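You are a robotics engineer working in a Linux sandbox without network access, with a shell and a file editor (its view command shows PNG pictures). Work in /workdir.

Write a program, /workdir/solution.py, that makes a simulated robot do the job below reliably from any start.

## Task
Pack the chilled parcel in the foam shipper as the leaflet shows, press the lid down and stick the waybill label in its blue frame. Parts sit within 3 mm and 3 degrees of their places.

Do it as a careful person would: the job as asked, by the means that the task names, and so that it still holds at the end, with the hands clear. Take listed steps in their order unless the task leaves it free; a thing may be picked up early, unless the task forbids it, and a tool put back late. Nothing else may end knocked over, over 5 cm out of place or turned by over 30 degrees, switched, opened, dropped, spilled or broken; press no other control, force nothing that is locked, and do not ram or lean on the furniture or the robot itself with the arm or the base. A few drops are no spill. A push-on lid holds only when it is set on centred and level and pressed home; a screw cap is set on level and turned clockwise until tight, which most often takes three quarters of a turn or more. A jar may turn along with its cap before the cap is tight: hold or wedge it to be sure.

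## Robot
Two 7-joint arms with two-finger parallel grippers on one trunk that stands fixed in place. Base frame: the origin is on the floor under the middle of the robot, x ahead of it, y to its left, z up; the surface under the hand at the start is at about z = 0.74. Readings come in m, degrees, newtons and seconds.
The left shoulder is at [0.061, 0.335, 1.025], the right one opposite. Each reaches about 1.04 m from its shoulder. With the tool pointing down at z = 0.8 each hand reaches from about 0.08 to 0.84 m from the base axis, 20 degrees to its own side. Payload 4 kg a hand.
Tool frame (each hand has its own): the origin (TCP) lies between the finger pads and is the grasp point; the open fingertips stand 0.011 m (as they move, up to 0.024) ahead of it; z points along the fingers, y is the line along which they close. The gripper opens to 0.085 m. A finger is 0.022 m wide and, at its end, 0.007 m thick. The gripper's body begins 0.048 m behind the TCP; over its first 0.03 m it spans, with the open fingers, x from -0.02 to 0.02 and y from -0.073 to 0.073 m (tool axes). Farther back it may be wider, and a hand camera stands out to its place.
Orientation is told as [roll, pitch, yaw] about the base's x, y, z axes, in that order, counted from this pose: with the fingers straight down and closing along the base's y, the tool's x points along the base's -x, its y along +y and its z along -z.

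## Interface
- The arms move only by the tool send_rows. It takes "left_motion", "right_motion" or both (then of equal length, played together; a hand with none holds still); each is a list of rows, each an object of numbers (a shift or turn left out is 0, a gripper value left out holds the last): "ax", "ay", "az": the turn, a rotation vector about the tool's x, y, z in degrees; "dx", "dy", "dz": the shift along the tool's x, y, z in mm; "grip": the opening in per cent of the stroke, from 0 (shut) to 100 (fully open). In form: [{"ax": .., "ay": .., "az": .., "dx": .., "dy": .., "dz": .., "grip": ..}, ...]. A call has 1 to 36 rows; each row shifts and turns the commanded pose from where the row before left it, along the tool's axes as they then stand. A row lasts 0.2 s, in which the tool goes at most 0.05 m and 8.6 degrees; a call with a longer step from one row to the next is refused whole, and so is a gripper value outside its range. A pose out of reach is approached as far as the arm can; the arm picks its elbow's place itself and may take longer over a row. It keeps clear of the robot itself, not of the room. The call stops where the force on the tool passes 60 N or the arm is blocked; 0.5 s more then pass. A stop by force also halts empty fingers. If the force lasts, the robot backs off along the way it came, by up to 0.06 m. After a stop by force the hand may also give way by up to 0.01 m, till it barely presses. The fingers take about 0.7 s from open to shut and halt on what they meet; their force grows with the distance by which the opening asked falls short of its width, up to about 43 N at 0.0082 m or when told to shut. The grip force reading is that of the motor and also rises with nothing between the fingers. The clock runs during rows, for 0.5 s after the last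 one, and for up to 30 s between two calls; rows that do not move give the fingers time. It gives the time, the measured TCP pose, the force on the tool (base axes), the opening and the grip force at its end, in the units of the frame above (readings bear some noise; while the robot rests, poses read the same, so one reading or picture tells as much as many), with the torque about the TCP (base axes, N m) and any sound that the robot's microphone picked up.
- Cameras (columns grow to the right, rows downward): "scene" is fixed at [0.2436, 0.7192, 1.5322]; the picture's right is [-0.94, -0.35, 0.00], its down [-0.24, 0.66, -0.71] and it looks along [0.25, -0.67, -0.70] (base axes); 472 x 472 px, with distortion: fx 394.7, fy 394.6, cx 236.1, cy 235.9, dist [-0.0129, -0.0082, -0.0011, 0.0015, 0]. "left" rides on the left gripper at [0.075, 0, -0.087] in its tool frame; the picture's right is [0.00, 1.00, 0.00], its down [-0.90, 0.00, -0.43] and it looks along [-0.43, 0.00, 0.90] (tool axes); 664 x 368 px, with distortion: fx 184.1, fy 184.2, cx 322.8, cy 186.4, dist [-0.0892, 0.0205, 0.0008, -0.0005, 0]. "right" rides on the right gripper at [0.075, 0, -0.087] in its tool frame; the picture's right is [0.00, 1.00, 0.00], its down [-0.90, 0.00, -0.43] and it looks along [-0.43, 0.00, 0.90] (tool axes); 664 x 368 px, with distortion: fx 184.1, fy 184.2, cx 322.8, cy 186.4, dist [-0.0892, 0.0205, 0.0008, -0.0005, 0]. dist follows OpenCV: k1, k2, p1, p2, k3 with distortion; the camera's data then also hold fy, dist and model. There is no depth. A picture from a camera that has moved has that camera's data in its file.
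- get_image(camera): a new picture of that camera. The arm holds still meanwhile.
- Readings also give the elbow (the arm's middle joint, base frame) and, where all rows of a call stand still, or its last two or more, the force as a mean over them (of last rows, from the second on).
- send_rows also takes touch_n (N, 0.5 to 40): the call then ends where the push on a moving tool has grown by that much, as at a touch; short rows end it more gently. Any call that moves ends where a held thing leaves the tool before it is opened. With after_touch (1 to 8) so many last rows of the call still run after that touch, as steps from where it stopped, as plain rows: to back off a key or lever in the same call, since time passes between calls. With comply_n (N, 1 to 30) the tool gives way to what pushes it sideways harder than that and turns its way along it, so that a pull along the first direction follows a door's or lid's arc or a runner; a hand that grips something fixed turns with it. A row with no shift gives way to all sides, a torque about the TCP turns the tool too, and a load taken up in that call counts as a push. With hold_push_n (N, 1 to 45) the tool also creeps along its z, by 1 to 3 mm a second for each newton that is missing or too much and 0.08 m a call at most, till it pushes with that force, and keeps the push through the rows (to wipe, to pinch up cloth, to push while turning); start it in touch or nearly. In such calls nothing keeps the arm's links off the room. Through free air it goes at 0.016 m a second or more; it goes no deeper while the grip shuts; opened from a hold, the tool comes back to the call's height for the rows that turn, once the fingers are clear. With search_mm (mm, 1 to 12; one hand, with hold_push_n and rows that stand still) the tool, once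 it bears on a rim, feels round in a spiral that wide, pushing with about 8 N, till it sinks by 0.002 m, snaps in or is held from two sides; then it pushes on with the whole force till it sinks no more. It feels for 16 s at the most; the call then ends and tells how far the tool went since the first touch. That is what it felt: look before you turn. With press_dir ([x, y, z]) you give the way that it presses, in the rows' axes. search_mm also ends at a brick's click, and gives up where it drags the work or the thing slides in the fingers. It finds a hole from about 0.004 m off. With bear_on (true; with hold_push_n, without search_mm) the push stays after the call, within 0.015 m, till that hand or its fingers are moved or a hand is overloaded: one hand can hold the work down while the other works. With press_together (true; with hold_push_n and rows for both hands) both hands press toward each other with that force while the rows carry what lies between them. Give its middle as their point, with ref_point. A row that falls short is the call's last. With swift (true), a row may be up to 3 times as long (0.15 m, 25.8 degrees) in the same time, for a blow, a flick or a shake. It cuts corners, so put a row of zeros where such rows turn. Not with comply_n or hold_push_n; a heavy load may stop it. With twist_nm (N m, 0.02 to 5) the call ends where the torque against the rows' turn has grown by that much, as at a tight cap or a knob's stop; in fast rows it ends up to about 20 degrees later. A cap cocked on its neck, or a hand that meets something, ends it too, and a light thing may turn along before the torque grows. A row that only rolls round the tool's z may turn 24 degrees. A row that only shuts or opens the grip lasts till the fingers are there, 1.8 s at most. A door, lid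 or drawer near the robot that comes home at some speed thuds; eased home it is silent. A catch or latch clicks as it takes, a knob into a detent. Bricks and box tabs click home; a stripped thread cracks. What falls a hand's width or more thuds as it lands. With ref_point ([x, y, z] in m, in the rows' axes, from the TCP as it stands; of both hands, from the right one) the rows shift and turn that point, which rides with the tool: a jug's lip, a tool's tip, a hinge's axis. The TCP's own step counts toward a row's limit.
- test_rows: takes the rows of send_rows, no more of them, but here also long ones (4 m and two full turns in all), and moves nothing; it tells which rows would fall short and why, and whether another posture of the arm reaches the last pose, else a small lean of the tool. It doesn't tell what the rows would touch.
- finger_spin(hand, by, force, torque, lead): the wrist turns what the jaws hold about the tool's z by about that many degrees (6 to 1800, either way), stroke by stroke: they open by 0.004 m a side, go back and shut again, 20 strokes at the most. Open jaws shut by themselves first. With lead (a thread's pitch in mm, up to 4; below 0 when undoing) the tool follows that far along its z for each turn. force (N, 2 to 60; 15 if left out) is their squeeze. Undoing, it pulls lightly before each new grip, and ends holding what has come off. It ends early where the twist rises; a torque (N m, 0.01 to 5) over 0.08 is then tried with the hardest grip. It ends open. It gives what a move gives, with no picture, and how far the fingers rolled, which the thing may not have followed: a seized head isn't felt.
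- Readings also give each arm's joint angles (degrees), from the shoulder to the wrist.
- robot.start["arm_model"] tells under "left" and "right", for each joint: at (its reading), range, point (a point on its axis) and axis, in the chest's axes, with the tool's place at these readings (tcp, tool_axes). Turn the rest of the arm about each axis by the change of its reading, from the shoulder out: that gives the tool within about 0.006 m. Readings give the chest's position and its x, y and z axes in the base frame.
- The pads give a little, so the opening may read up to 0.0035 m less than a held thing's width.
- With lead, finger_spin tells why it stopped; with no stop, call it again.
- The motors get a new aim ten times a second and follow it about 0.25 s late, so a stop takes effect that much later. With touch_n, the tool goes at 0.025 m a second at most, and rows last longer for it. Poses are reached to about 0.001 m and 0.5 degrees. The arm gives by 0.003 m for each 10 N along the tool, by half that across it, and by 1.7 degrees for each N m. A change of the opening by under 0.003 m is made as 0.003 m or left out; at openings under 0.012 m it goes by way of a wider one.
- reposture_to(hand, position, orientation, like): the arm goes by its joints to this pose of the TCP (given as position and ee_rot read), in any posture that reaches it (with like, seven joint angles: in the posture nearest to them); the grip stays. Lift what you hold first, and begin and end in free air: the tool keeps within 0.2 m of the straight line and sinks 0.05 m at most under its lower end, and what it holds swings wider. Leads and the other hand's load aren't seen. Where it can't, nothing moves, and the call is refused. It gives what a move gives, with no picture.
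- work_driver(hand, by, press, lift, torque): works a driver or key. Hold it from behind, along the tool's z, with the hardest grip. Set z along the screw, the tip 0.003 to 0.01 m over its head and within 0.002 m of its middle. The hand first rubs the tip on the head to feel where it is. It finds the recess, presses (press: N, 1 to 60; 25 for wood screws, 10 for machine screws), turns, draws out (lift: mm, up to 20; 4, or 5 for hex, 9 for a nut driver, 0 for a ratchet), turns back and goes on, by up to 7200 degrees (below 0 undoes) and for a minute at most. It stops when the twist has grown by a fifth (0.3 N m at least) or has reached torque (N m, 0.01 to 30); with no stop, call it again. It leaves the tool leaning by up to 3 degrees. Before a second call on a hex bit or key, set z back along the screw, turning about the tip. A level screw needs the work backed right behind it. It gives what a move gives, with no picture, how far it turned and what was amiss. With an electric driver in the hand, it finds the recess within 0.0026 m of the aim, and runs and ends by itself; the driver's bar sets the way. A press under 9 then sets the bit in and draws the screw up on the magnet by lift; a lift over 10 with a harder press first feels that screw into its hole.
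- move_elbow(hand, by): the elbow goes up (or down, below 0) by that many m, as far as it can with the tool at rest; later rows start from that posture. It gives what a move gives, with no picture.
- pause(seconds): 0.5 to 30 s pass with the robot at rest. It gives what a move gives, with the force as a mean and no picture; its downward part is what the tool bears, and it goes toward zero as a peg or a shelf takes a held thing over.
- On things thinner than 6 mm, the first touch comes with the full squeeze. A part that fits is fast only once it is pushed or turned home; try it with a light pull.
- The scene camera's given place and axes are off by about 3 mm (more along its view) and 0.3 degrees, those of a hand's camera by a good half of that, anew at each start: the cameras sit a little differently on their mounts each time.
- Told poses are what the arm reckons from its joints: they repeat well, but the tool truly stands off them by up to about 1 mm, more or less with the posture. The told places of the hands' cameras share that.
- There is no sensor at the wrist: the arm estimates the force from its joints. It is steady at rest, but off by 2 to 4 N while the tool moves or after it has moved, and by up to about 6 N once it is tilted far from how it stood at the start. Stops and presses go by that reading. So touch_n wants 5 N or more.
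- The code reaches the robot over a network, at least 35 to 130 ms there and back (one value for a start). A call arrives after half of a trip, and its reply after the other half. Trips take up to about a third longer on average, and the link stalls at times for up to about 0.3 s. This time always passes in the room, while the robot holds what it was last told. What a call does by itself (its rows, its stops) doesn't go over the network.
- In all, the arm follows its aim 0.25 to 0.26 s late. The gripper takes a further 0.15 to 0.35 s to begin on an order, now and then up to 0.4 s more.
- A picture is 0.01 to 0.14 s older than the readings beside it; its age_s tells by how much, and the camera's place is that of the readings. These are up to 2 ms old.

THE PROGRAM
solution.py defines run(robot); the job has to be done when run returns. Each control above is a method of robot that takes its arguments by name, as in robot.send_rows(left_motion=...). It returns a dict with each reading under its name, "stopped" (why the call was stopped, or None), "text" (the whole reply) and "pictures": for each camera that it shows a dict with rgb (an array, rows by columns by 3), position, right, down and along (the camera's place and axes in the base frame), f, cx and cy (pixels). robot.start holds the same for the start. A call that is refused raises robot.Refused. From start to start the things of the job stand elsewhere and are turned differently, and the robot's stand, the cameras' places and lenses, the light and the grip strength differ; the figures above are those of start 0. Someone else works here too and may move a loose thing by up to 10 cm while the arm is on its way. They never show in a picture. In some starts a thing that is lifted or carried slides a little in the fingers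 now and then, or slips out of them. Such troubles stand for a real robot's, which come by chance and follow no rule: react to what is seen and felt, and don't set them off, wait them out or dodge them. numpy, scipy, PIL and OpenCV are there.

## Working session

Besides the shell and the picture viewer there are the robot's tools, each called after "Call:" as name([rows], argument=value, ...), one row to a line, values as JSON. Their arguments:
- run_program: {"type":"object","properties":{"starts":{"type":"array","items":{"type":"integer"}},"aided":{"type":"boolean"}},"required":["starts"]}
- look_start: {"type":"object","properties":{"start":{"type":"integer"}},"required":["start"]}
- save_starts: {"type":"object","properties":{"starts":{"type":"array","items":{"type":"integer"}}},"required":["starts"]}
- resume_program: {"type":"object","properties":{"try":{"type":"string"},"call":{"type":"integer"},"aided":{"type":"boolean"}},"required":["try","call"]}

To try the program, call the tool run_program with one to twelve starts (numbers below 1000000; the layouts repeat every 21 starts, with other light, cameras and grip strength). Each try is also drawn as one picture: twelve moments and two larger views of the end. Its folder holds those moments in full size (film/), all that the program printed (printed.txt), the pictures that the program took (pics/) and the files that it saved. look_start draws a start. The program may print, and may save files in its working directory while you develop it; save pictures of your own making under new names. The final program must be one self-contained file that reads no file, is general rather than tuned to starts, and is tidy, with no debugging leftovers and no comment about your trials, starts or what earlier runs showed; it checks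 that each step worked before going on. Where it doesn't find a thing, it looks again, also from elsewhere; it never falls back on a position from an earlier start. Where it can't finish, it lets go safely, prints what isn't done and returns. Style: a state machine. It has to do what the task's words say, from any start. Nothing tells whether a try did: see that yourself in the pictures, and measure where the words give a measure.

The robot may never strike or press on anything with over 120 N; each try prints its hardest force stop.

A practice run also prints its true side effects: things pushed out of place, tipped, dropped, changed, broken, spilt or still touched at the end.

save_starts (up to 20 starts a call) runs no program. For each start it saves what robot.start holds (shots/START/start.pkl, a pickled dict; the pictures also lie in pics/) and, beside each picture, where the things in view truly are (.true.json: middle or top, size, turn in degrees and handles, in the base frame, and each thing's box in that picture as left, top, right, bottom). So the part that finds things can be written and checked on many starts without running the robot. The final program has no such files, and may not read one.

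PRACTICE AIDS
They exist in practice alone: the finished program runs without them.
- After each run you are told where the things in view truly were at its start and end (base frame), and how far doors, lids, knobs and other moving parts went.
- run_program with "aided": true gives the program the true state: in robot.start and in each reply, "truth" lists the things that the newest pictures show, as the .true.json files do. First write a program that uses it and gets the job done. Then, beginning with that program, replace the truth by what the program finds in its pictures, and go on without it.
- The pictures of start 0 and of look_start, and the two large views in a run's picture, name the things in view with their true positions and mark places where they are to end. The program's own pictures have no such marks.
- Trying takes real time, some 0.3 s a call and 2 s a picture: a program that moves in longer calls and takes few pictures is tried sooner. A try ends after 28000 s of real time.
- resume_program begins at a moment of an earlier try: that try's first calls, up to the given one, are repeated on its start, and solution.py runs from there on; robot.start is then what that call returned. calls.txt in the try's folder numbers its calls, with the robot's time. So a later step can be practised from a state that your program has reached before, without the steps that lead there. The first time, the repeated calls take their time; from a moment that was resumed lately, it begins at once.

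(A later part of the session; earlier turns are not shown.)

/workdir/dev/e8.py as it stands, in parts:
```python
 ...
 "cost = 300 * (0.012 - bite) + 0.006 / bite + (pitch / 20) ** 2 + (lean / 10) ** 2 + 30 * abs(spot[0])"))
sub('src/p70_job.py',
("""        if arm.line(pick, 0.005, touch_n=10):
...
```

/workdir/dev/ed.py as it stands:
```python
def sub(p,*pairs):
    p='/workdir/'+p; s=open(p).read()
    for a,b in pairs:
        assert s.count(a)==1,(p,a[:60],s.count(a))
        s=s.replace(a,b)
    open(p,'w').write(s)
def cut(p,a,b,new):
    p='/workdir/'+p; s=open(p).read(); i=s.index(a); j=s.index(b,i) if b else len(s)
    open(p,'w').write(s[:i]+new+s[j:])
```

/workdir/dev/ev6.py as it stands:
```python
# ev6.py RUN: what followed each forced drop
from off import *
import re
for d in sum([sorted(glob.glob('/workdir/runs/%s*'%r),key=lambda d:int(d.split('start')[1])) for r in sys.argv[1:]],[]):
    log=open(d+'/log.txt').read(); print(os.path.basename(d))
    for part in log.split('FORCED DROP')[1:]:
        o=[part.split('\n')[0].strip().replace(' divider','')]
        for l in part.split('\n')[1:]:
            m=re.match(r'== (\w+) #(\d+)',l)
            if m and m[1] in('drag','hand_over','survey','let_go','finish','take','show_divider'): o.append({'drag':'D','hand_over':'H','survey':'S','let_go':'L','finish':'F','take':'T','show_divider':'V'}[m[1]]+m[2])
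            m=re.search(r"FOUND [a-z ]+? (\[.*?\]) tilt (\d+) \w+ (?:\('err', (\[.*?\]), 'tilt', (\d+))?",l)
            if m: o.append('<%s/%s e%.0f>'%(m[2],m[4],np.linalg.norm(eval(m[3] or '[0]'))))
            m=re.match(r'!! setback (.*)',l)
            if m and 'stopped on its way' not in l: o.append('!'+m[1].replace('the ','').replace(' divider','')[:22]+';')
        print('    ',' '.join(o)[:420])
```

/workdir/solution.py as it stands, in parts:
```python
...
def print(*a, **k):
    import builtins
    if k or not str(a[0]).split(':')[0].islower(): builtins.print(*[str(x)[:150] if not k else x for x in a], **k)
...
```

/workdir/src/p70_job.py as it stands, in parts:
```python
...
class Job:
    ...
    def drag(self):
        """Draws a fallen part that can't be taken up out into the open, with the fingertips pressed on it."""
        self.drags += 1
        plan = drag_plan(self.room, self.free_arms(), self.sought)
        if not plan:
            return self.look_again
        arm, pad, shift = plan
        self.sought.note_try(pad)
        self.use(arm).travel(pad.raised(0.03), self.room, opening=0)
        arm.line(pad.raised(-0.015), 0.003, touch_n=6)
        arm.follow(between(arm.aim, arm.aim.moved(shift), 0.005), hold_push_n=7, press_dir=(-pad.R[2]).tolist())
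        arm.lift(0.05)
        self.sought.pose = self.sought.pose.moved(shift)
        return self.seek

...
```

Call:
run_program(starts=[87,88,89,90,91,92,93,94,95,96], aided=true)

```text
start 87: the program ran to its end; ended at 670 s after 437 calls; force stops 0; side effects: none; picture: runs/080_start87/film.png
truly, at the start (base frame, m): foam shipper middle [0.484, 0.077, 0.771], turned 4.0 degrees; long divider middle [0.763, 0.03, 0.767], turned -90.0 degrees; short divider middle [0.725, 0.03, 0.767], turned -90.0 degrees; short divider middle [0.687, 0.03, 0.767], turned -90.0 degrees; chilli sauce bottle middle [0.618, -0.098, 0.779], turned -72.0 degrees; honey bottle middle [0.698, -0.354, 0.779], turned -131.0 degrees; chilli sauce bottle middle [0.566, -0.194, 0.779], turned -36.0 degrees; chilli sauce bottle middle [0.453, -0.356, 0.779], turned 163.0 degrees; honey bottle middle [0.716, -0.128, 0.779], turned 111.0 degrees; chilli sauce bottle middle [0.425, -0.178, 0.779], turned 45.0 degrees; ice brick middle [0.335, 0.349, 0.774], turned 142.0 degrees; ice brick middle [0.623, 0.437, 0.774], turned -33.0 degrees; ice brick middle [0.378, 0.236, 0.774], turned 121.0 degrees; ice brick middle [0.857, 0.391, 0.774], turned -126.0 degrees; foam lid middle [0.588, 0.27, 0.777], turned -2.0 degrees; waybill label middle [0.718, -0.24, 0.815], turned -90.0 degrees
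truly, at the end (base frame, m): foam shipper middle [0.487, 0.077, 0.771], turned 4.0 degrees; foam lid middle [0.487, 0.078, 0.831], turned 4.0 degrees; waybill label middle [0.486, 0.078, 0.85], turned -86.0 degrees; platen roller middle [0.495, -0.52, 0.755], turned -90.0 degrees; print head middle [0.555, -0.5, 0.765], turned -90.0 degrees; roll cover middle [0.66, -0.495, 0.785], turned -90.0 degrees; post cap middle [0.355, 0.639, 0.747], turned -90.0 degrees; shelf divider middle [0.59, 0.642, 0.768], turned -90.0 degrees; shelf divider middle [0.59, 0.682, 0.768], turned -90.0 degrees; shelf divider middle [0.59, 0.722, 0.768], turned -90.0 degrees; printer body middle [0.605, -0.723, 0.775], turned -90.0 degrees; shelf divider middle [0.59, 0.762, 0.768], turned -90.0 degrees
The parcel is packed, shut and labelled.

start 88: the program ran to its end; ended at 722 s after 478 calls; force stops 0; side effects: none; picture: runs/080_start88/film.png
truly, at the start (base frame, m): foam shipper middle [0.556, 0.034, 0.771], turned -90.0 degrees; long divider middle [0.763, 0.03, 0.767], turned -90.0 degrees; short divider middle [0.725, 0.03, 0.767], turned -90.0 degrees; short divider middle [0.687, 0.03, 0.767], turned -90.0 degrees; chilli sauce bottle middle [0.476, -0.171, 0.779], turned 139.0 degrees; honey bottle middle [0.595, -0.167, 0.779], turned -62.0 degrees; chilli sauce bottle middle [0.764, -0.368, 0.779], turned 108.0 degrees; chilli sauce bottle middle [0.347, -0.011, 0.779], turned 45.0 degrees; honey bottle middle [0.388, -0.228, 0.779], turned 58.0 degrees; chilli sauce bottle middle [0.668, -0.373, 0.779], turned 86.0 degrees; ice brick middle [0.417, 0.197, 0.774], turned 110.0 degrees; ice brick middle [0.564, 0.443, 0.774], turned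 -126.0 degrees; ice brick middle [0.451, 0.461, 0.774], turned 117.0 degrees; ice brick middle [0.699, 0.431, 0.774], turned 29.0 degrees; foam lid middle [0.633, 0.271, 0.777], turned -1.0 degrees; waybill label middle [0.737, -0.217, 0.815], turned -88.0 degrees
truly, at the end (base frame, m): foam shipper middle [0.56, 0.035, 0.771], turned -90.0 degrees; foam lid middle [0.561, 0.034, 0.831], turned -90.0 degrees; waybill label middle [0.561, 0.034, 0.85], turned 0.0 degrees; platen roller middle [0.495, -0.52, 0.755], turned -90.0 degrees; print head middle [0.555, -0.5, 0.765], turned -90.0 degrees; roll cover middle [0.66, -0.495, 0.785], turned -90.0 degrees; post cap middle [0.355, 0.639, 0.747], turned -90.0 degrees; shelf divider middle [0.59, 0.642, 0.768], turned -90.0 degrees; post cap middle [0.355, 0.695, 0.747], turned -90.0 degrees; shelf divider middle [0.59, 0.682, 0.768], turned -90.0 degrees; shelf divider middle [0.59, 0.722, 0.768], turned -90.0 degrees; post cap middle [0.355, 0.751, 0.747], turned -90.0 degrees; printer body middle [0.605, -0.723, 0.775], turned -90.0 degrees; shelf divider middle [0.59, 0.762, 0.768], turned -90.0 degrees
The parcel is packed, shut and labelled.

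start 89: the program ran to its end; ended at 671 s after 467 calls; force stops 0; side effects: none; picture: runs/080_start89/film.png
truly, at the start (base frame, m): foam shipper middle [0.539, -0.027, 0.771], turned -95.0 degrees; long divider middle [0.763, -0.02, 0.767], turned -90.0 degrees; short divider middle [0.725, -0.02, 0.767], turned -90.0 degrees; short divider middle [0.687, -0.02, 0.767], turned -90.0 degrees; chilli sauce bottle middle [0.53, -0.254, 0.779], turned -171.0 degrees; honey bottle middle [0.381, -0.045, 0.779], turned 51.0 degrees; chilli sauce bottle middle [0.696, -0.179, 0.779], turned 72.0 degrees; chilli sauce bottle middle [0.419, -0.22, 0.779], turned 85.0 degrees; honey bottle middle [0.475, -0.345, 0.779], turned -64.0 degrees; chilli sauce bottle middle [0.572, -0.337, 0.779], turned 145.0 degrees; ice brick middle [0.566, 0.359, 0.774], turned -4.0 degrees; ice brick middle [0.518, 0.388, 0.774], turned 166.0 degrees; ice brick middle [0.797, 0.378, 0.774], turned -60.0 degrees; ice brick middle [0.663, 0.412, 0.774], turned -3.0 degrees; foam lid middle [0.594, 0.226, 0.777], turned 2.0 degrees; waybill label middle [0.711, -0.316, 0.815], turned -105.0 degrees
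truly, at the end (base frame, m): foam shipper middle [0.575, -0.079, 0.771], turned -94.0 degrees; foam lid middle [0.576, -0.079, 0.831], turned -94.0 degrees; waybill label middle [0.576, -0.079, 0.85], turned -4.0 degrees; platen roller middle [0.495, -0.57, 0.755], turned -90.0 degrees; print head middle [0.555, -0.55, 0.765], turned -90.0 degrees; post cap middle [0.355, 0.589, 0.747], turned -90.0 degrees; code plate middle [0.475, 0.62, 0.763], turned -90.0 degrees; shelf divider middle [0.59, 0.592, 0.768], turned -90.0 degrees; post cap middle [0.355, 0.645, 0.747], turned -90.0 degrees; roll cover middle [0.66, -0.545, 0.785], turned -90.0 degrees; shelf divider middle [0.59, 0.632, 0.768], turned -90.0 degrees; post cap middle [0.355, 0.701, 0.747], turned -90.0 degrees; shelf divider middle [0.59, 0.672, 0.768], turned -90.0 degrees; code plate middle [0.475, 0.724, 0.763], turned -90.0 degrees; shelf divider middle [0.59, 0.712, 0.768], turned -90.0 degrees; label feeder middle [0.728, -0.32, 0.777], turned -105.0 degrees
The parcel is packed, shut and labelled.

start 90: the program ran to its end; ended at 642 s after 433 calls; force stops 0; side effects: none; picture: runs/080_start90/film.png
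truly, at the start (base frame, m): foam shipper middle [0.619, -0.153, 0.771], turned -87.0 degrees; long divider middle [0.813, -0.12, 0.767], turned -90.0 degrees; short divider middle [0.775, -0.12, 0.767], turned -90.0 degrees; short divider middle [0.737, -0.12, 0.767], turned -90.0 degrees; chilli sauce bottle middle [0.399, -0.287, 0.779], turned 169.0 degrees; honey bottle middle [0.464, -0.171, 0.779], turned -19.0 degrees; chilli sauce bottle middle [0.658, -0.412, 0.779], turned 99.0 degrees; chilli sauce bottle middle [0.543, -0.43, 0.779], turned -73.0 degrees; honey bottle middle [0.828, -0.491, 0.779], turned -152.0 degrees; chilli sauce bottle middle [0.361, -0.427, 0.779], turned -17.0 degrees; ice brick middle [0.866, 0.241, 0.774], turned -117.0 degrees; ice brick middle [0.67, 0.292, 0.774], turned -37.0 degrees; ice brick middle [0.742, 0.261, 0.774], turned -73.0 degrees; ice brick middle [0.472, 0.24, 0.774], turned 10.0 degrees; foam lid middle [0.675, 0.131, 0.777], turned 0.0 degrees; waybill label middle [0.778, -0.365, 0.815], turned -84.0 degrees
truly, at the end (base frame, m): foam shipper middle [0.624, -0.151, 0.771], turned -87.0 degrees; foam lid middle [0.625, -0.151, 0.831], turned -87.0 degrees; waybill label middle [0.624, -0.152, 0.85], turned 3.0 degrees; post cap middle [0.405, 0.489, 0.747], turned -90.0 degrees; post cap middle [0.405, 0.545, 0.747], turned -90.0 degrees; post cap middle [0.405, 0.601, 0.747], turned -90.0 degrees; platen roller middle [0.545, -0.67, 0.755], turned -90.0 degrees; print head middle [0.605, -0.65, 0.765], turned -90.0 degrees; roll cover middle [0.71, -0.645, 0.785], turned -90.0 degrees
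The parcel is packed, shut and labelled.

start 91: the program ran to its end; ended at 943 s after 573 calls; force stops 0; side effects: none; picture: runs/080_start91/film.png
truly, at the start (base frame, m): foam shipper middle [0.536, -0.128, 0.771], turned -89.0 degrees; long divider middle [0.763, -0.12, 0.767], turned -90.0 degrees; short divider middle [0.725, -0.12, 0.767], turned -90.0 degrees; short divider middle [0.687, -0.12, 0.767], turned -90.0 degrees; chilli sauce bottle middle [0.388, 0.008, 0.779], turned 46.0 degrees; honey bottle middle [0.343, -0.44, 0.779], turned -149.0 degrees; chilli sauce bottle middle [0.482, -0.318, 0.779], turned -102.0 degrees; chilli sauce bottle middle [0.647, -0.418, 0.779], turned -79.0 degrees; honey bottle middle [0.368, -0.267, 0.779], turned 52.0 degrees; chilli sauce bottle middle [0.542, -0.509, 0.779], turned -150.0 degrees; ice brick middle [0.797, 0.209, 0.774], turned -171.0 degrees; ice brick middle [0.439, 0.265, 0.774], turned -72.0 degrees; ice brick middle [0.735, 0.259, 0.774], turned -137.0 degrees; ice brick middle [0.58, 0.32, 0.774], turned 55.0 degrees; foam lid middle [0.606, 0.12, 0.777], turned 5.0 degrees; waybill label middle [0.782, -0.389, 0.815], turned -88.0 degrees
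truly, at the end (base frame, m): foam shipper middle [0.541, -0.125, 0.771], turned -89.0 degrees; foam lid middle [0.541, -0.125, 0.831], turned -89.0 degrees; waybill label middle [0.541, -0.126, 0.85], turned 1.0 degrees; code plate middle [0.475, 0.52, 0.763], turned -90.0 degrees; post cap middle [0.355, 0.489, 0.747], turned -90.0 degrees; post cap middle [0.355, 0.545, 0.747], turned -90.0 degrees; shelf divider middle [0.59, 0.492, 0.768], turned -90.0 degrees; shelf divider middle [0.59, 0.532, 0.768], turned -90.0 degrees; code plate middle [0.475, 0.624, 0.763], turned -90.0 degrees; post cap middle [0.355, 0.601, 0.747], turned -90.0 degrees; shelf divider middle [0.59, 0.572, 0.768], turned -90.0 degrees; shelf divider middle [0.59, 0.612, 0.768], turned -90.0 degrees; print head middle [0.555, -0.65, 0.765], turned -90.0 degrees; platen roller middle [0.495, -0.67, 0.755], turned -90.0 degrees; shelf divider middle [0.59, 0.652, 0.768], turned -90.0 degrees; roll cover middle [0.66, -0.645, 0.785], turned -90.0 degrees
The parcel is packed, shut and labelled.

start 92: the program ran to its end; ended at 729 s after 457 calls; force stops 0; side effects: none; picture: runs/080_start92/film.png
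truly, at the start (base frame, m): foam shipper middle [0.396, -0.175, 0.771], turned -155.0 degrees; long divider middle [0.763, -0.17, 0.767], turned -90.0 degrees; short divider middle [0.725, -0.17, 0.767], turned -90.0 degrees; short divider middle [0.687, -0.17, 0.767], turned -90.0 degrees; chilli sauce bottle middle [0.652, -0.31, 0.779], turned 106.0 degrees; honey bottle middle [0.629, -0.234, 0.779], turned 3.0 degrees; chilli sauce bottle middle [0.623, -0.573, 0.779], turned 5.0 degrees; chilli sauce bottle middle [0.275, -0.512, 0.779], turned -51.0 degrees; honey bottle middle [0.479, -0.366, 0.779], turned 171.0 degrees; chilli sauce bottle middle [0.558, -0.474, 0.779], turned -10.0 degrees; ice brick middle [0.526, 0.278, 0.774], turned 143.0 degrees; ice brick middle [0.311, 0.149, 0.774], turned 74.0 degrees; ice brick middle [0.706, 0.259, 0.774], turned -171.0 degrees; ice brick middle [0.582, 0.198, 0.774], turned -81.0 degrees; foam lid middle [0.608, 0.068, 0.777], turned -4.0 degrees; waybill label middle [0.705, -0.433, 0.815], turned -122.0 degrees
truly, at the end (base frame, m): foam shipper middle [0.399, -0.174, 0.771], turned -156.0 degrees; foam lid middle [0.4, -0.174, 0.831], turned -156.0 degrees; waybill label middle [0.401, -0.173, 0.85], turned 114.0 degrees; code plate middle [0.475, 0.47, 0.763], turned -90.0 degrees; post cap middle [0.355, 0.439, 0.747], turned -90.0 degrees; post cap middle [0.355, 0.495, 0.747], turned -90.0 degrees; code plate middle [0.475, 0.574, 0.763], turned -90.0 degrees; post cap middle [0.355, 0.551, 0.747], turned -90.0 degrees; shelf divider middle [0.59, 0.442, 0.768], turned -90.0 degrees; shelf divider middle [0.59, 0.482, 0.768], turned -90.0 degrees; shelf divider middle [0.59, 0.522, 0.768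], turned -90.0 degrees; shelf divider middle [0.59, 0.562, 0.768], turned -90.0 degrees; shelf divider middle [0.59, 0.602, 0.768], turned -90.0 degrees; print head middle [0.555, -0.7, 0.765], turned -90.0 degrees; platen roller middle [0.494, -0.72, 0.755], turned -90.0 degrees; label feeder middle [0.72, -0.443, 0.777], turned -122.0 degrees
The parcel is packed, shut and labelled.

start 93: the program ran to its end; ended at 757 s after 507 calls; force stops 0; side effects: none; picture: runs/080_start93/film.png
truly, at the start (base frame, m): foam shipper middle [0.397, -0.002, 0.771], turned 4.0 degrees; long divider middle [0.763, -0.02, 0.767], turned -90.0 degrees; short divider middle [0.725, -0.02, 0.767], turned -90.0 degrees; short divider middle [0.687, -0.02, 0.767], turned -90.0 degrees; chilli sauce bottle middle [0.34, -0.158, 0.779], turned 86.0 degrees; honey bottle middle [0.607, -0.15, 0.779], turned -146.0 degrees; chilli sauce bottle middle [0.609, -0.4, 0.779], turned -125.0 degrees; chilli sauce bottle middle [0.46, -0.381, 0.779], turned -177.0 degrees; honey bottle middle [0.512, -0.234, 0.779], turned 153.0 degrees; chilli sauce bottle middle [0.459, -0.143, 0.779], turned -68.0 degrees; ice brick middle [0.385, 0.226, 0.774], turned 61.0 degrees; ice brick middle [0.713, 0.382, 0.774], turned -1.0 degrees; ice brick middle [0.646, 0.362, 0.774], turned -121.0 degrees; ice brick middle [0.848, 0.337, 0.774], turned -26.0 degrees; foam lid middle [0.603, 0.227, 0.777], turned -8.0 degrees; waybill label middle [0.731, -0.292, 0.815], turned -89.0 degrees
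truly, at the end (base frame, m): foam shipper middle [0.402, 0.001, 0.771], turned 3.0 degrees; foam lid middle [0.403, 0.002, 0.831], turned 3.0 degrees; waybill label middle [0.402, 0.002, 0.85], turned 93.0 degrees; platen roller middle [0.495, -0.57, 0.755], turned -90.0 degrees; print head middle [0.555, -0.55, 0.765], turned -90.0 degrees; post cap middle [0.355, 0.589, 0.747], turned -90.0 degrees; code plate middle [0.475, 0.62, 0.763], turned -90.0 degrees; shelf divider middle [0.59, 0.592, 0.768], turned -90.0 degrees; post cap middle [0.355, 0.645, 0.747], turned -90.0 degrees; roll cover middle [0.66, -0.545, 0.785], turned -90.0 degrees; shelf divider middle [0.59, 0.632, 0.768], turned -90.0 degrees; post cap middle [0.355, 0.701, 0.747], turned -90.0 degrees; shelf divider middle [0.59, 0.672, 0.768], turned -90.0 degrees; code plate middle [0.475, 0.724, 0.763], turned -90.0 degrees; shelf divider middle [0.59, 0.712, 0.768], turned -90.0 degrees; shelf divider middle [0.59, 0.752, 0.768], turned -90.0 degrees
The parcel is packed, shut and labelled.

start 94: the program ran to its end; ended at 948 s after 622 calls; force stops 0; side effects: none; picture: runs/080_start94/film.png
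truly, at the start (base frame, m): foam shipper middle [0.421, -0.077, 0.771], turned 6.0 degrees; long divider middle [0.763, -0.07, 0.767], turned -90.0 degrees; short divider middle [0.725, -0.07, 0.767], turned -90.0 degrees; short divider middle [0.687, -0.07, 0.767], turned -90.0 degrees; chilli sauce bottle middle [0.604, -0.312, 0.779], turned 128.0 degrees; honey bottle middle [0.357, -0.409, 0.779], turned 121.0 degrees; chilli sauce bottle middle [0.427, -0.305, 0.779], turned 159.0 degrees; chilli sauce bottle middle [0.733, -0.433, 0.779], turned 6.0 degrees; honey bottle middle [0.553, -0.475, 0.779], turned -26.0 degrees; chilli sauce bottle middle [0.623, -0.088, 0.779], turned 74.0 degrees; ice brick middle [0.731, 0.309, 0.774], turned -114.0 degrees; ice brick middle [0.405, 0.085, 0.774], turned -119.0 degrees; ice brick middle [0.884, 0.272, 0.774], turned -55.0 degrees; ice brick middle [0.542, 0.303, 0.774], turned -142.0 degrees; foam lid middle [0.622, 0.157, 0.777], turned 4.0 degrees; waybill label middle [0.74, -0.308, 0.815], turned -92.0 degrees
truly, at the end (base frame, m): foam shipper middle [0.423, -0.077, 0.771], turned 7.0 degrees; foam lid middle [0.424, -0.076, 0.831], turned 7.0 degrees; waybill label middle [0.424, -0.076, 0.85], turned 97.0 degrees; code plate middle [0.475, 0.57, 0.763], turned -90.0 degrees; post cap middle [0.355, 0.539, 0.747], turned -90.0 degrees; post cap middle [0.355, 0.595, 0.747], turned -90.0 degrees; shelf divider middle [0.59, 0.542, 0.768], turned -90.0 degrees; print head middle [0.555, -0.6, 0.765], turned -90.0 degrees; platen roller middle [0.495, -0.62, 0.755], turned -90.0 degrees; shelf divider middle [0.59, 0.582, 0.768], turned -90.0 degrees; post cap middle [0.355, 0.651, 0.747], turned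 -90.0 degrees; code plate middle [0.475, 0.674, 0.763], turned -90.0 degrees; shelf divider middle [0.59, 0.622, 0.768], turned -90.0 degrees; roll cover middle [0.66, -0.595, 0.785], turned -90.0 degrees; shelf divider middle [0.59, 0.662, 0.768], turned -90.0 degrees; shelf divider middle [0.59, 0.702, 0.768], turned -90.0 degrees
The parcel is packed, shut and labelled.

start 95: the program ran to its end; ended at 763 s after 498 calls; force stops 0; side effects: none; picture: runs/080_start95/film.png
truly, at the start (base frame, m): foam shipper middle [0.581, -0.056, 0.771], turned -87.0 degrees; long divider middle [0.763, -0.07, 0.767], turned -90.0 degrees; short divider middle [0.725, -0.07, 0.767], turned -90.0 degrees; short divider middle [0.687, -0.07, 0.767], turned -90.0 degrees; chilli sauce bottle middle [0.449, -0.336, 0.779], turned 9.0 degrees; honey bottle middle [0.386, -0.065, 0.779], turned 14.0 degrees; chilli sauce bottle middle [0.618, -0.266, 0.779], turned -134.0 degrees; chilli sauce bottle middle [0.558, -0.406, 0.779], turned 14.0 degrees; honey bottle middle [0.471, -0.467, 0.779], turned 118.0 degrees; chilli sauce bottle middle [0.371, -0.156, 0.779], turned 121.0 degrees; ice brick middle [0.428, 0.215, 0.774], turned 25.0 degrees; ice brick middle [0.703, 0.355, 0.774], turned 165.0 degrees; ice brick middle [0.454, 0.335, 0.774], turned 35.0 degrees; ice brick middle [0.589, 0.305, 0.774], turned -77.0 degrees; foam lid middle [0.636, 0.184, 0.777], turned -1.0 degrees; waybill label middle [0.768, -0.368, 0.815], turned -66.0 degrees
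truly, at the end (base frame, m): foam shipper middle [0.584, -0.054, 0.771], turned -87.0 degrees; foam lid middle [0.585, -0.054, 0.831], turned -87.0 degrees; waybill label middle [0.585, -0.054, 0.85], turned 3.0 degrees; post cap middle [0.355, 0.539, 0.747], turned -90.0 degrees; post cap middle [0.355, 0.595, 0.747], turned -90.0 degrees; shelf divider middle [0.59, 0.542, 0.768], turned -90.0 degrees; print head middle [0.555, -0.6, 0.765], turned -90.0 degrees; platen roller middle [0.495, -0.62, 0.755], turned -90.0 degrees; post cap middle [0.355, 0.651, 0.747], turned -90.0 degrees; roll cover middle [0.66, -0.595, 0.785], turned -90.0 degrees; label feeder middle [0.785, -0.36, 0.777], turned -66.0 degrees
The parcel is packed, shut and labelled.

start 96: the program ran to its end; ended at 820 s after 524 calls; force stops 0; side effects: none; picture: runs/080_start96/film.png
truly, at the start (base frame, m): foam shipper middle [0.504, 0.023, 0.771], turned -13.0 degrees; long divider middle [0.763, 0.03, 0.767], turned -90.0 degrees; short divider middle [0.725, 0.03, 0.767], turned -90.0 degrees; short divider middle [0.687, 0.03, 0.767], turned -90.0 degrees; chilli sauce bottle middle [0.487, -0.173, 0.779], turned 53.0 degrees; honey bottle middle [0.639, -0.15, 0.779], turned -58.0 degrees; chilli sauce bottle middle [0.615, -0.244, 0.779], turned -16.0 degrees; chilli sauce bottle middle [0.56, -0.375, 0.779], turned -68.0 degrees; honey bottle middle [0.361, -0.192, 0.779], turned -28.0 degrees; chilli sauce bottle middle [0.53, -0.288, 0.779], turned 61.0 degrees; ice brick middle [0.444, 0.28, 0.774], turned -101.0 degrees; ice brick middle [0.617, 0.421, 0.774], turned 168.0 degrees; ice brick middle [0.318, 0.375, 0.774], turned 149.0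 degrees; ice brick middle [0.472, 0.212, 0.774], turned 53.0 degrees; foam lid middle [0.791, 0.478, 0.777], turned 81.0 degrees; waybill label middle [0.785, -0.251, 0.815], turned -105.0 degrees
truly, at the end (base frame, m): foam shipper middle [0.507, 0.025, 0.771], turned -13.0 degrees; foam lid middle [0.508, 0.025, 0.831], turned -13.0 degrees; waybill label middle [0.507, 0.025, 0.85], turned -103.0 degrees; platen roller middle [0.495, -0.52, 0.755], turned -90.0 degrees; print head middle [0.555, -0.5, 0.765], turned -90.0 degrees; roll cover middle [0.66, -0.495, 0.785], turned -90.0 degrees; post cap middle [0.355, 0.639, 0.747], turned -90.0 degrees; code plate middle [0.475, 0.67, 0.763], turned -90.0 degrees; shelf divider middle [0.59, 0.642, 0.768], turned -90.0 degrees; post cap middle [0.355, 0.695, 0.747], turned -90.0 degrees; shelf divider middle [0.59, 0.682, 0.768], turned -90.0 degrees; shelf divider middle [0.59, 0.722, 0.768], turned -90.0 degrees; post cap middle [0.355, 0.751, 0.747], turned -90.0 degrees; code plate middle [0.475, 0.774, 0.763], turned -90.0 degrees; printer body middle [0.605, -0.723, 0.775], turned -90.0 degrees; shelf divider middle [0.59, 0.762, 0.768], turned -90.0 degrees
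The parcel is packed, shut and labelled.
```

```bash
cd /workdir/dev; python3 ev2.py 080 | grep -v 'stopped on its way' | cut -c1-230; python3 ev6.py 080 | cut -c1-150
```

```text
080_start87 t ['669.8'] parts 13 worst 2.1 [0.0, 2.1, 0.0] honey ang 1.0 lid ([0.1, 1.0, -0.0], 0) label ([-1.0, 0.1], 0.0) pull None repos 0
080_start88 t ['721.8'] parts 13 worst 1.8 [-1.5, 1.0, 0.0] ice b ang 1.0 lid ([1.0, 1.0, -0.0], 0) label ([0.0, 0.0], 0.0) pull None repos 0
      ! the chilli sauce bottle isn't where it was
080_start89 t ['670.6'] parts 13 worst 2.1 [-1.9, 0.8, 0.0] chill ang 1.0 lid ([-0.1, 1.0, -0.0], 0) label ([0.0, 0.0], 0.0) pull None repos 0
      ! the shipper's pictures don't agree
      ! the chilli sauce bottle doesn't go in
080_start90 t ['641.6'] parts 13 worst 2.1 [2.0, -0.7, 0.0] short ang 1.0 lid ([0.1, 1.0, -0.0], 0) label ([0.9, -1.1], 0.0) pull None repos 2
080_start91 t ['943.4'] parts 13 worst 1.5 [-0.9, 1.1, 0.0] ice b ang 1.0000000000000284 lid ([0.0, 0.0, -0.0], 0) label ([1.0, -0.0], 0.0) pull None repos 0
      ! the chilli sauce bottle doesn't go in
      ! the chilli sauce bottle doesn't go in
      ! the chilli sauce bottle doesn't go in
      ! the chilli sauce bottle doesn't go in
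      ! the chilli sauce bottle doesn't go in
      ! the chilli sauce bottle doesn't go in
      ! the chilli sauce bottle doesn't go in
080_start92 t ['728.5'] parts 13 worst 3.4 [-3.3, -0.8, 0.0] chill ang 1.0000000000000142 lid ([-0.9, 0.4, -0.0], 0) label ([-1.3, -0.5], 0.0) pull None repos 0
080_start93 t ['757.3'] parts 13 worst 2.5 [-0.7, 2.5, 0.0] ice b ang 1.0 lid ([1.1, 0.9, -0.0], 0) label ([-1.0, 0.1], 0.0) pull None repos 0
      ! the long divider doesn't go in
080_start94 t ['948.4'] parts 13 worst 2.7 [-2.5, -1.0, 0.0] ice b ang 180 lid ([1.1, 0.9, -0.0], 0) label ([0.0, 0.0], 0.0) pull None repos 1
      ! the ice brick has slipped out
080_start95 t ['763.0'] parts 13 worst 2.0 [-1.0, 1.7, 0.0] ice b ang 1.4210854715202004e-14 lid ([0.1, 1.0, -0.0], 0) label ([0.0, 0.0], 0.0) pull None repos 0
080_start96 t ['820.3'] parts 13 worst 1.9 [-1.3, 1.3, 0.0] ice b ang 1.4210854715202004e-14 lid ([1.0, 0.2, -0.0], 0) label ([-1.0, -0.2], 0.0) pull None repos 0
080_start87
     chilli sauce bottle row 5 <0/0 e0> T155 L164 T171 L181 T188 L197 T204 L214 T223 L234 T241 L253 T260
     ice brick row 5 <0/0 e0> T280 L290 T298 L308 T315 L327 F434
080_start88
     chilli sauce bottle row 2 <0/0 e0> T157 L166 !chilli sauce bottle is; <0/0 e0> T187 L197 T204 L215 T222 L233 T242 L253 T260
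     ice brick row 9 <87/90 e2> T290 H294 L314 T323 L334 T341 L352 T359 L371 F476
080_start89
     honey bottle row 4 <0/0 e1> T142 L151 T158 L168 T175 !chilli sauce bottle do; L191 T198 L209 T216 L225 T232 L242 T251 L261 T268 L280 T287
     ice brick row 10 <0/0 e1> T315 L325 T332 L343 T350 L362 F465
080_start90
     chilli sauce bottle row 1 <0/0 e2> T176 L185 T192 L204 T211 L221 T228 L238 T248
     ice brick row 2 <0/0 e1> T268 L277 T284 L293 T300 L311 T318 L329 F431
080_start91
     chilli sauce bottle row 8 <59/60 e2> T158 !chilli sauce bottle do; !chilli sauce bottle do; !chilli sauce bottle do; !chilli sauce bottle do; !ch
     ice brick row 6 <90/90 e1> T329 L338 T346 L356 T363 L372 D376 <90/90 e1> D399 <90/90 e1> T427 H431 L447 T454 L467 F571
080_start92
     chilli sauce bottle row 4 <0/0 e0> T173 L183 T190 L200 T207 L217 T224
     ice brick row 5 <90/90 e1> T255 H259 L277 T287 L296 T303 L314 T321 L332 T339 L352 F455
080_start93
     honey bottle row 2 <0/0 e1> T186 <0/0 e1> T206 L215 T222 L233 T240 L249 T256 L266 T273 L282 T292 L304 T312
     ice brick row 1 <0/0 e1> T332 L342 T349 L358 T365 L374 T381 L396 F505
080_start94
     chilli sauce bottle row 2 <0/0 e0> T167 <0/0 e0> T187 L196 T203 L215 T222 L232 T239
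     ice brick row 10 <27/153 e1> T267 H271 L295 T303 <90/90 e1> T331 H335 L351 T361 !ice brick has slipped ; <0/0 e0> T379 <90/90 e1> T407 H411 <90/9
080_start95
     chilli sauce bottle row 8 <0/0 e1> T224 L233 T240 <90/90 e1> T271 L282 T289 L299 T307 L316 D320 <90/90 e1> T350 H354 L371 T380 L392 F496
080_start96
     chilli sauce bottle row 4 <90/90 e3> T161 L172 T179 L188 T195 <0/0 e1> T217 L226 T233 L244 T253 L263 T270 L279 T287
     ice brick row 1 <90/90 e1> T315 H319 L335 T344 <90/90 e1> T374 H378 L395 T405 L416 F522
```

```bash
cd /workdir/dev; cat > e11.py <<'E'
from ed import *
sub('src/p70_job.py',
('''"""Draws a fallen part that can't be taken up out into the open, with the fingertips pressed on it."""''',
 '''"""Slides a fallen part that can't be taken up out into the open, with the fingertips on it or behind it."""'''))
E
python3 e11.py; cd ..; cp -r src src_v7; cat src/p*.py > solution.py; python3 -m py_compile solution.py; awk 'length>120{print FILENAME": "FNR}' solution.py; wc -l solution.py; python3 -m pyflakes solution.py 2>&1 | head; grep -n -i 'open(\|truth\|pickle\|trial\|debug\|start [0-9]\|TODO' solution.py; grep -n '#' solution.py | grep -v -- '-----' | cut -c1-140
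python3 - <<'E'
import ast,re,collections
s=open('/workdir/solution.py').read(); t=ast.parse(s)
names=[n.name for n in ast.walk(t) if isinstance(n,(ast.FunctionDef,ast.ClassDef))]+[x.id for n in t.body if isinstance(n,ast.Assign) for tg in n.targets for x in ast.walk(tg) if isinstance(x,ast.Name)]
print('unused:',[n for n in set(names) if len(re.findall(r'\b'+n+r'\b',s))<2 and not n.startswith('__')])
E
md5sum solution.py
```

```text
2449 solution.py
python3.13: No module named pyflakes
17:# Sizes in metres. A thing's origin is the middle of its underside, its x its long level axis.
19:SHIPPER_HALF = (0.1365, 0.078)          # outside of the shipper and of the lid
21:CROSS_WALL = 0.093                      # the walls between the bottles' bay and the brick pockets
265:# Picture planes in which edges are looked for, and masks that tell how much a pixel is of a colour.
636:            # A single picture places a thing poorly along the line of sight.
748:# The fixed furniture, in the axes of the divider rack, whose y faces the robot.
830:HEADROOM = 0.02                         # between what is carried and the highest thing on the table
1025:            # The shoulder has turned over; it can only turn back where the upper arm stands upright.
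1154:# Grasps that only serve to set a thing down nearer by.
1324:LABEL_BITE = 0.018                      # how far the fingers reach over the label's short edge
1326:PANEL = 2 * LABEL_HALF[0] / 3           # the label bends much like three stiff panels on springy hinges
1328:# The far panel's rise in degrees while it is steered, while it is checked, and once the glue has taken.
1330:# How a hand may stand to watch the label: its distance, height and pitch.
1465:CROWDED = 0.35                          # the share of its edges that a part still shows among its like
1571:    # The search's rounds: how many poses go on, their steps in metres, the pictures' blur, every which point counts.
1881:# A part that doesn't go in is tried a little aside, in the shipper's axes.
1952:    # ---- taking stock
2035:    # ---- packing
2217:    # ---- the lid
2249:    # ---- the label
2352:    # ---- when a step has failed
unused: []
b927f331d3301fcb2eb4342d0a2b2168  solution.py
```

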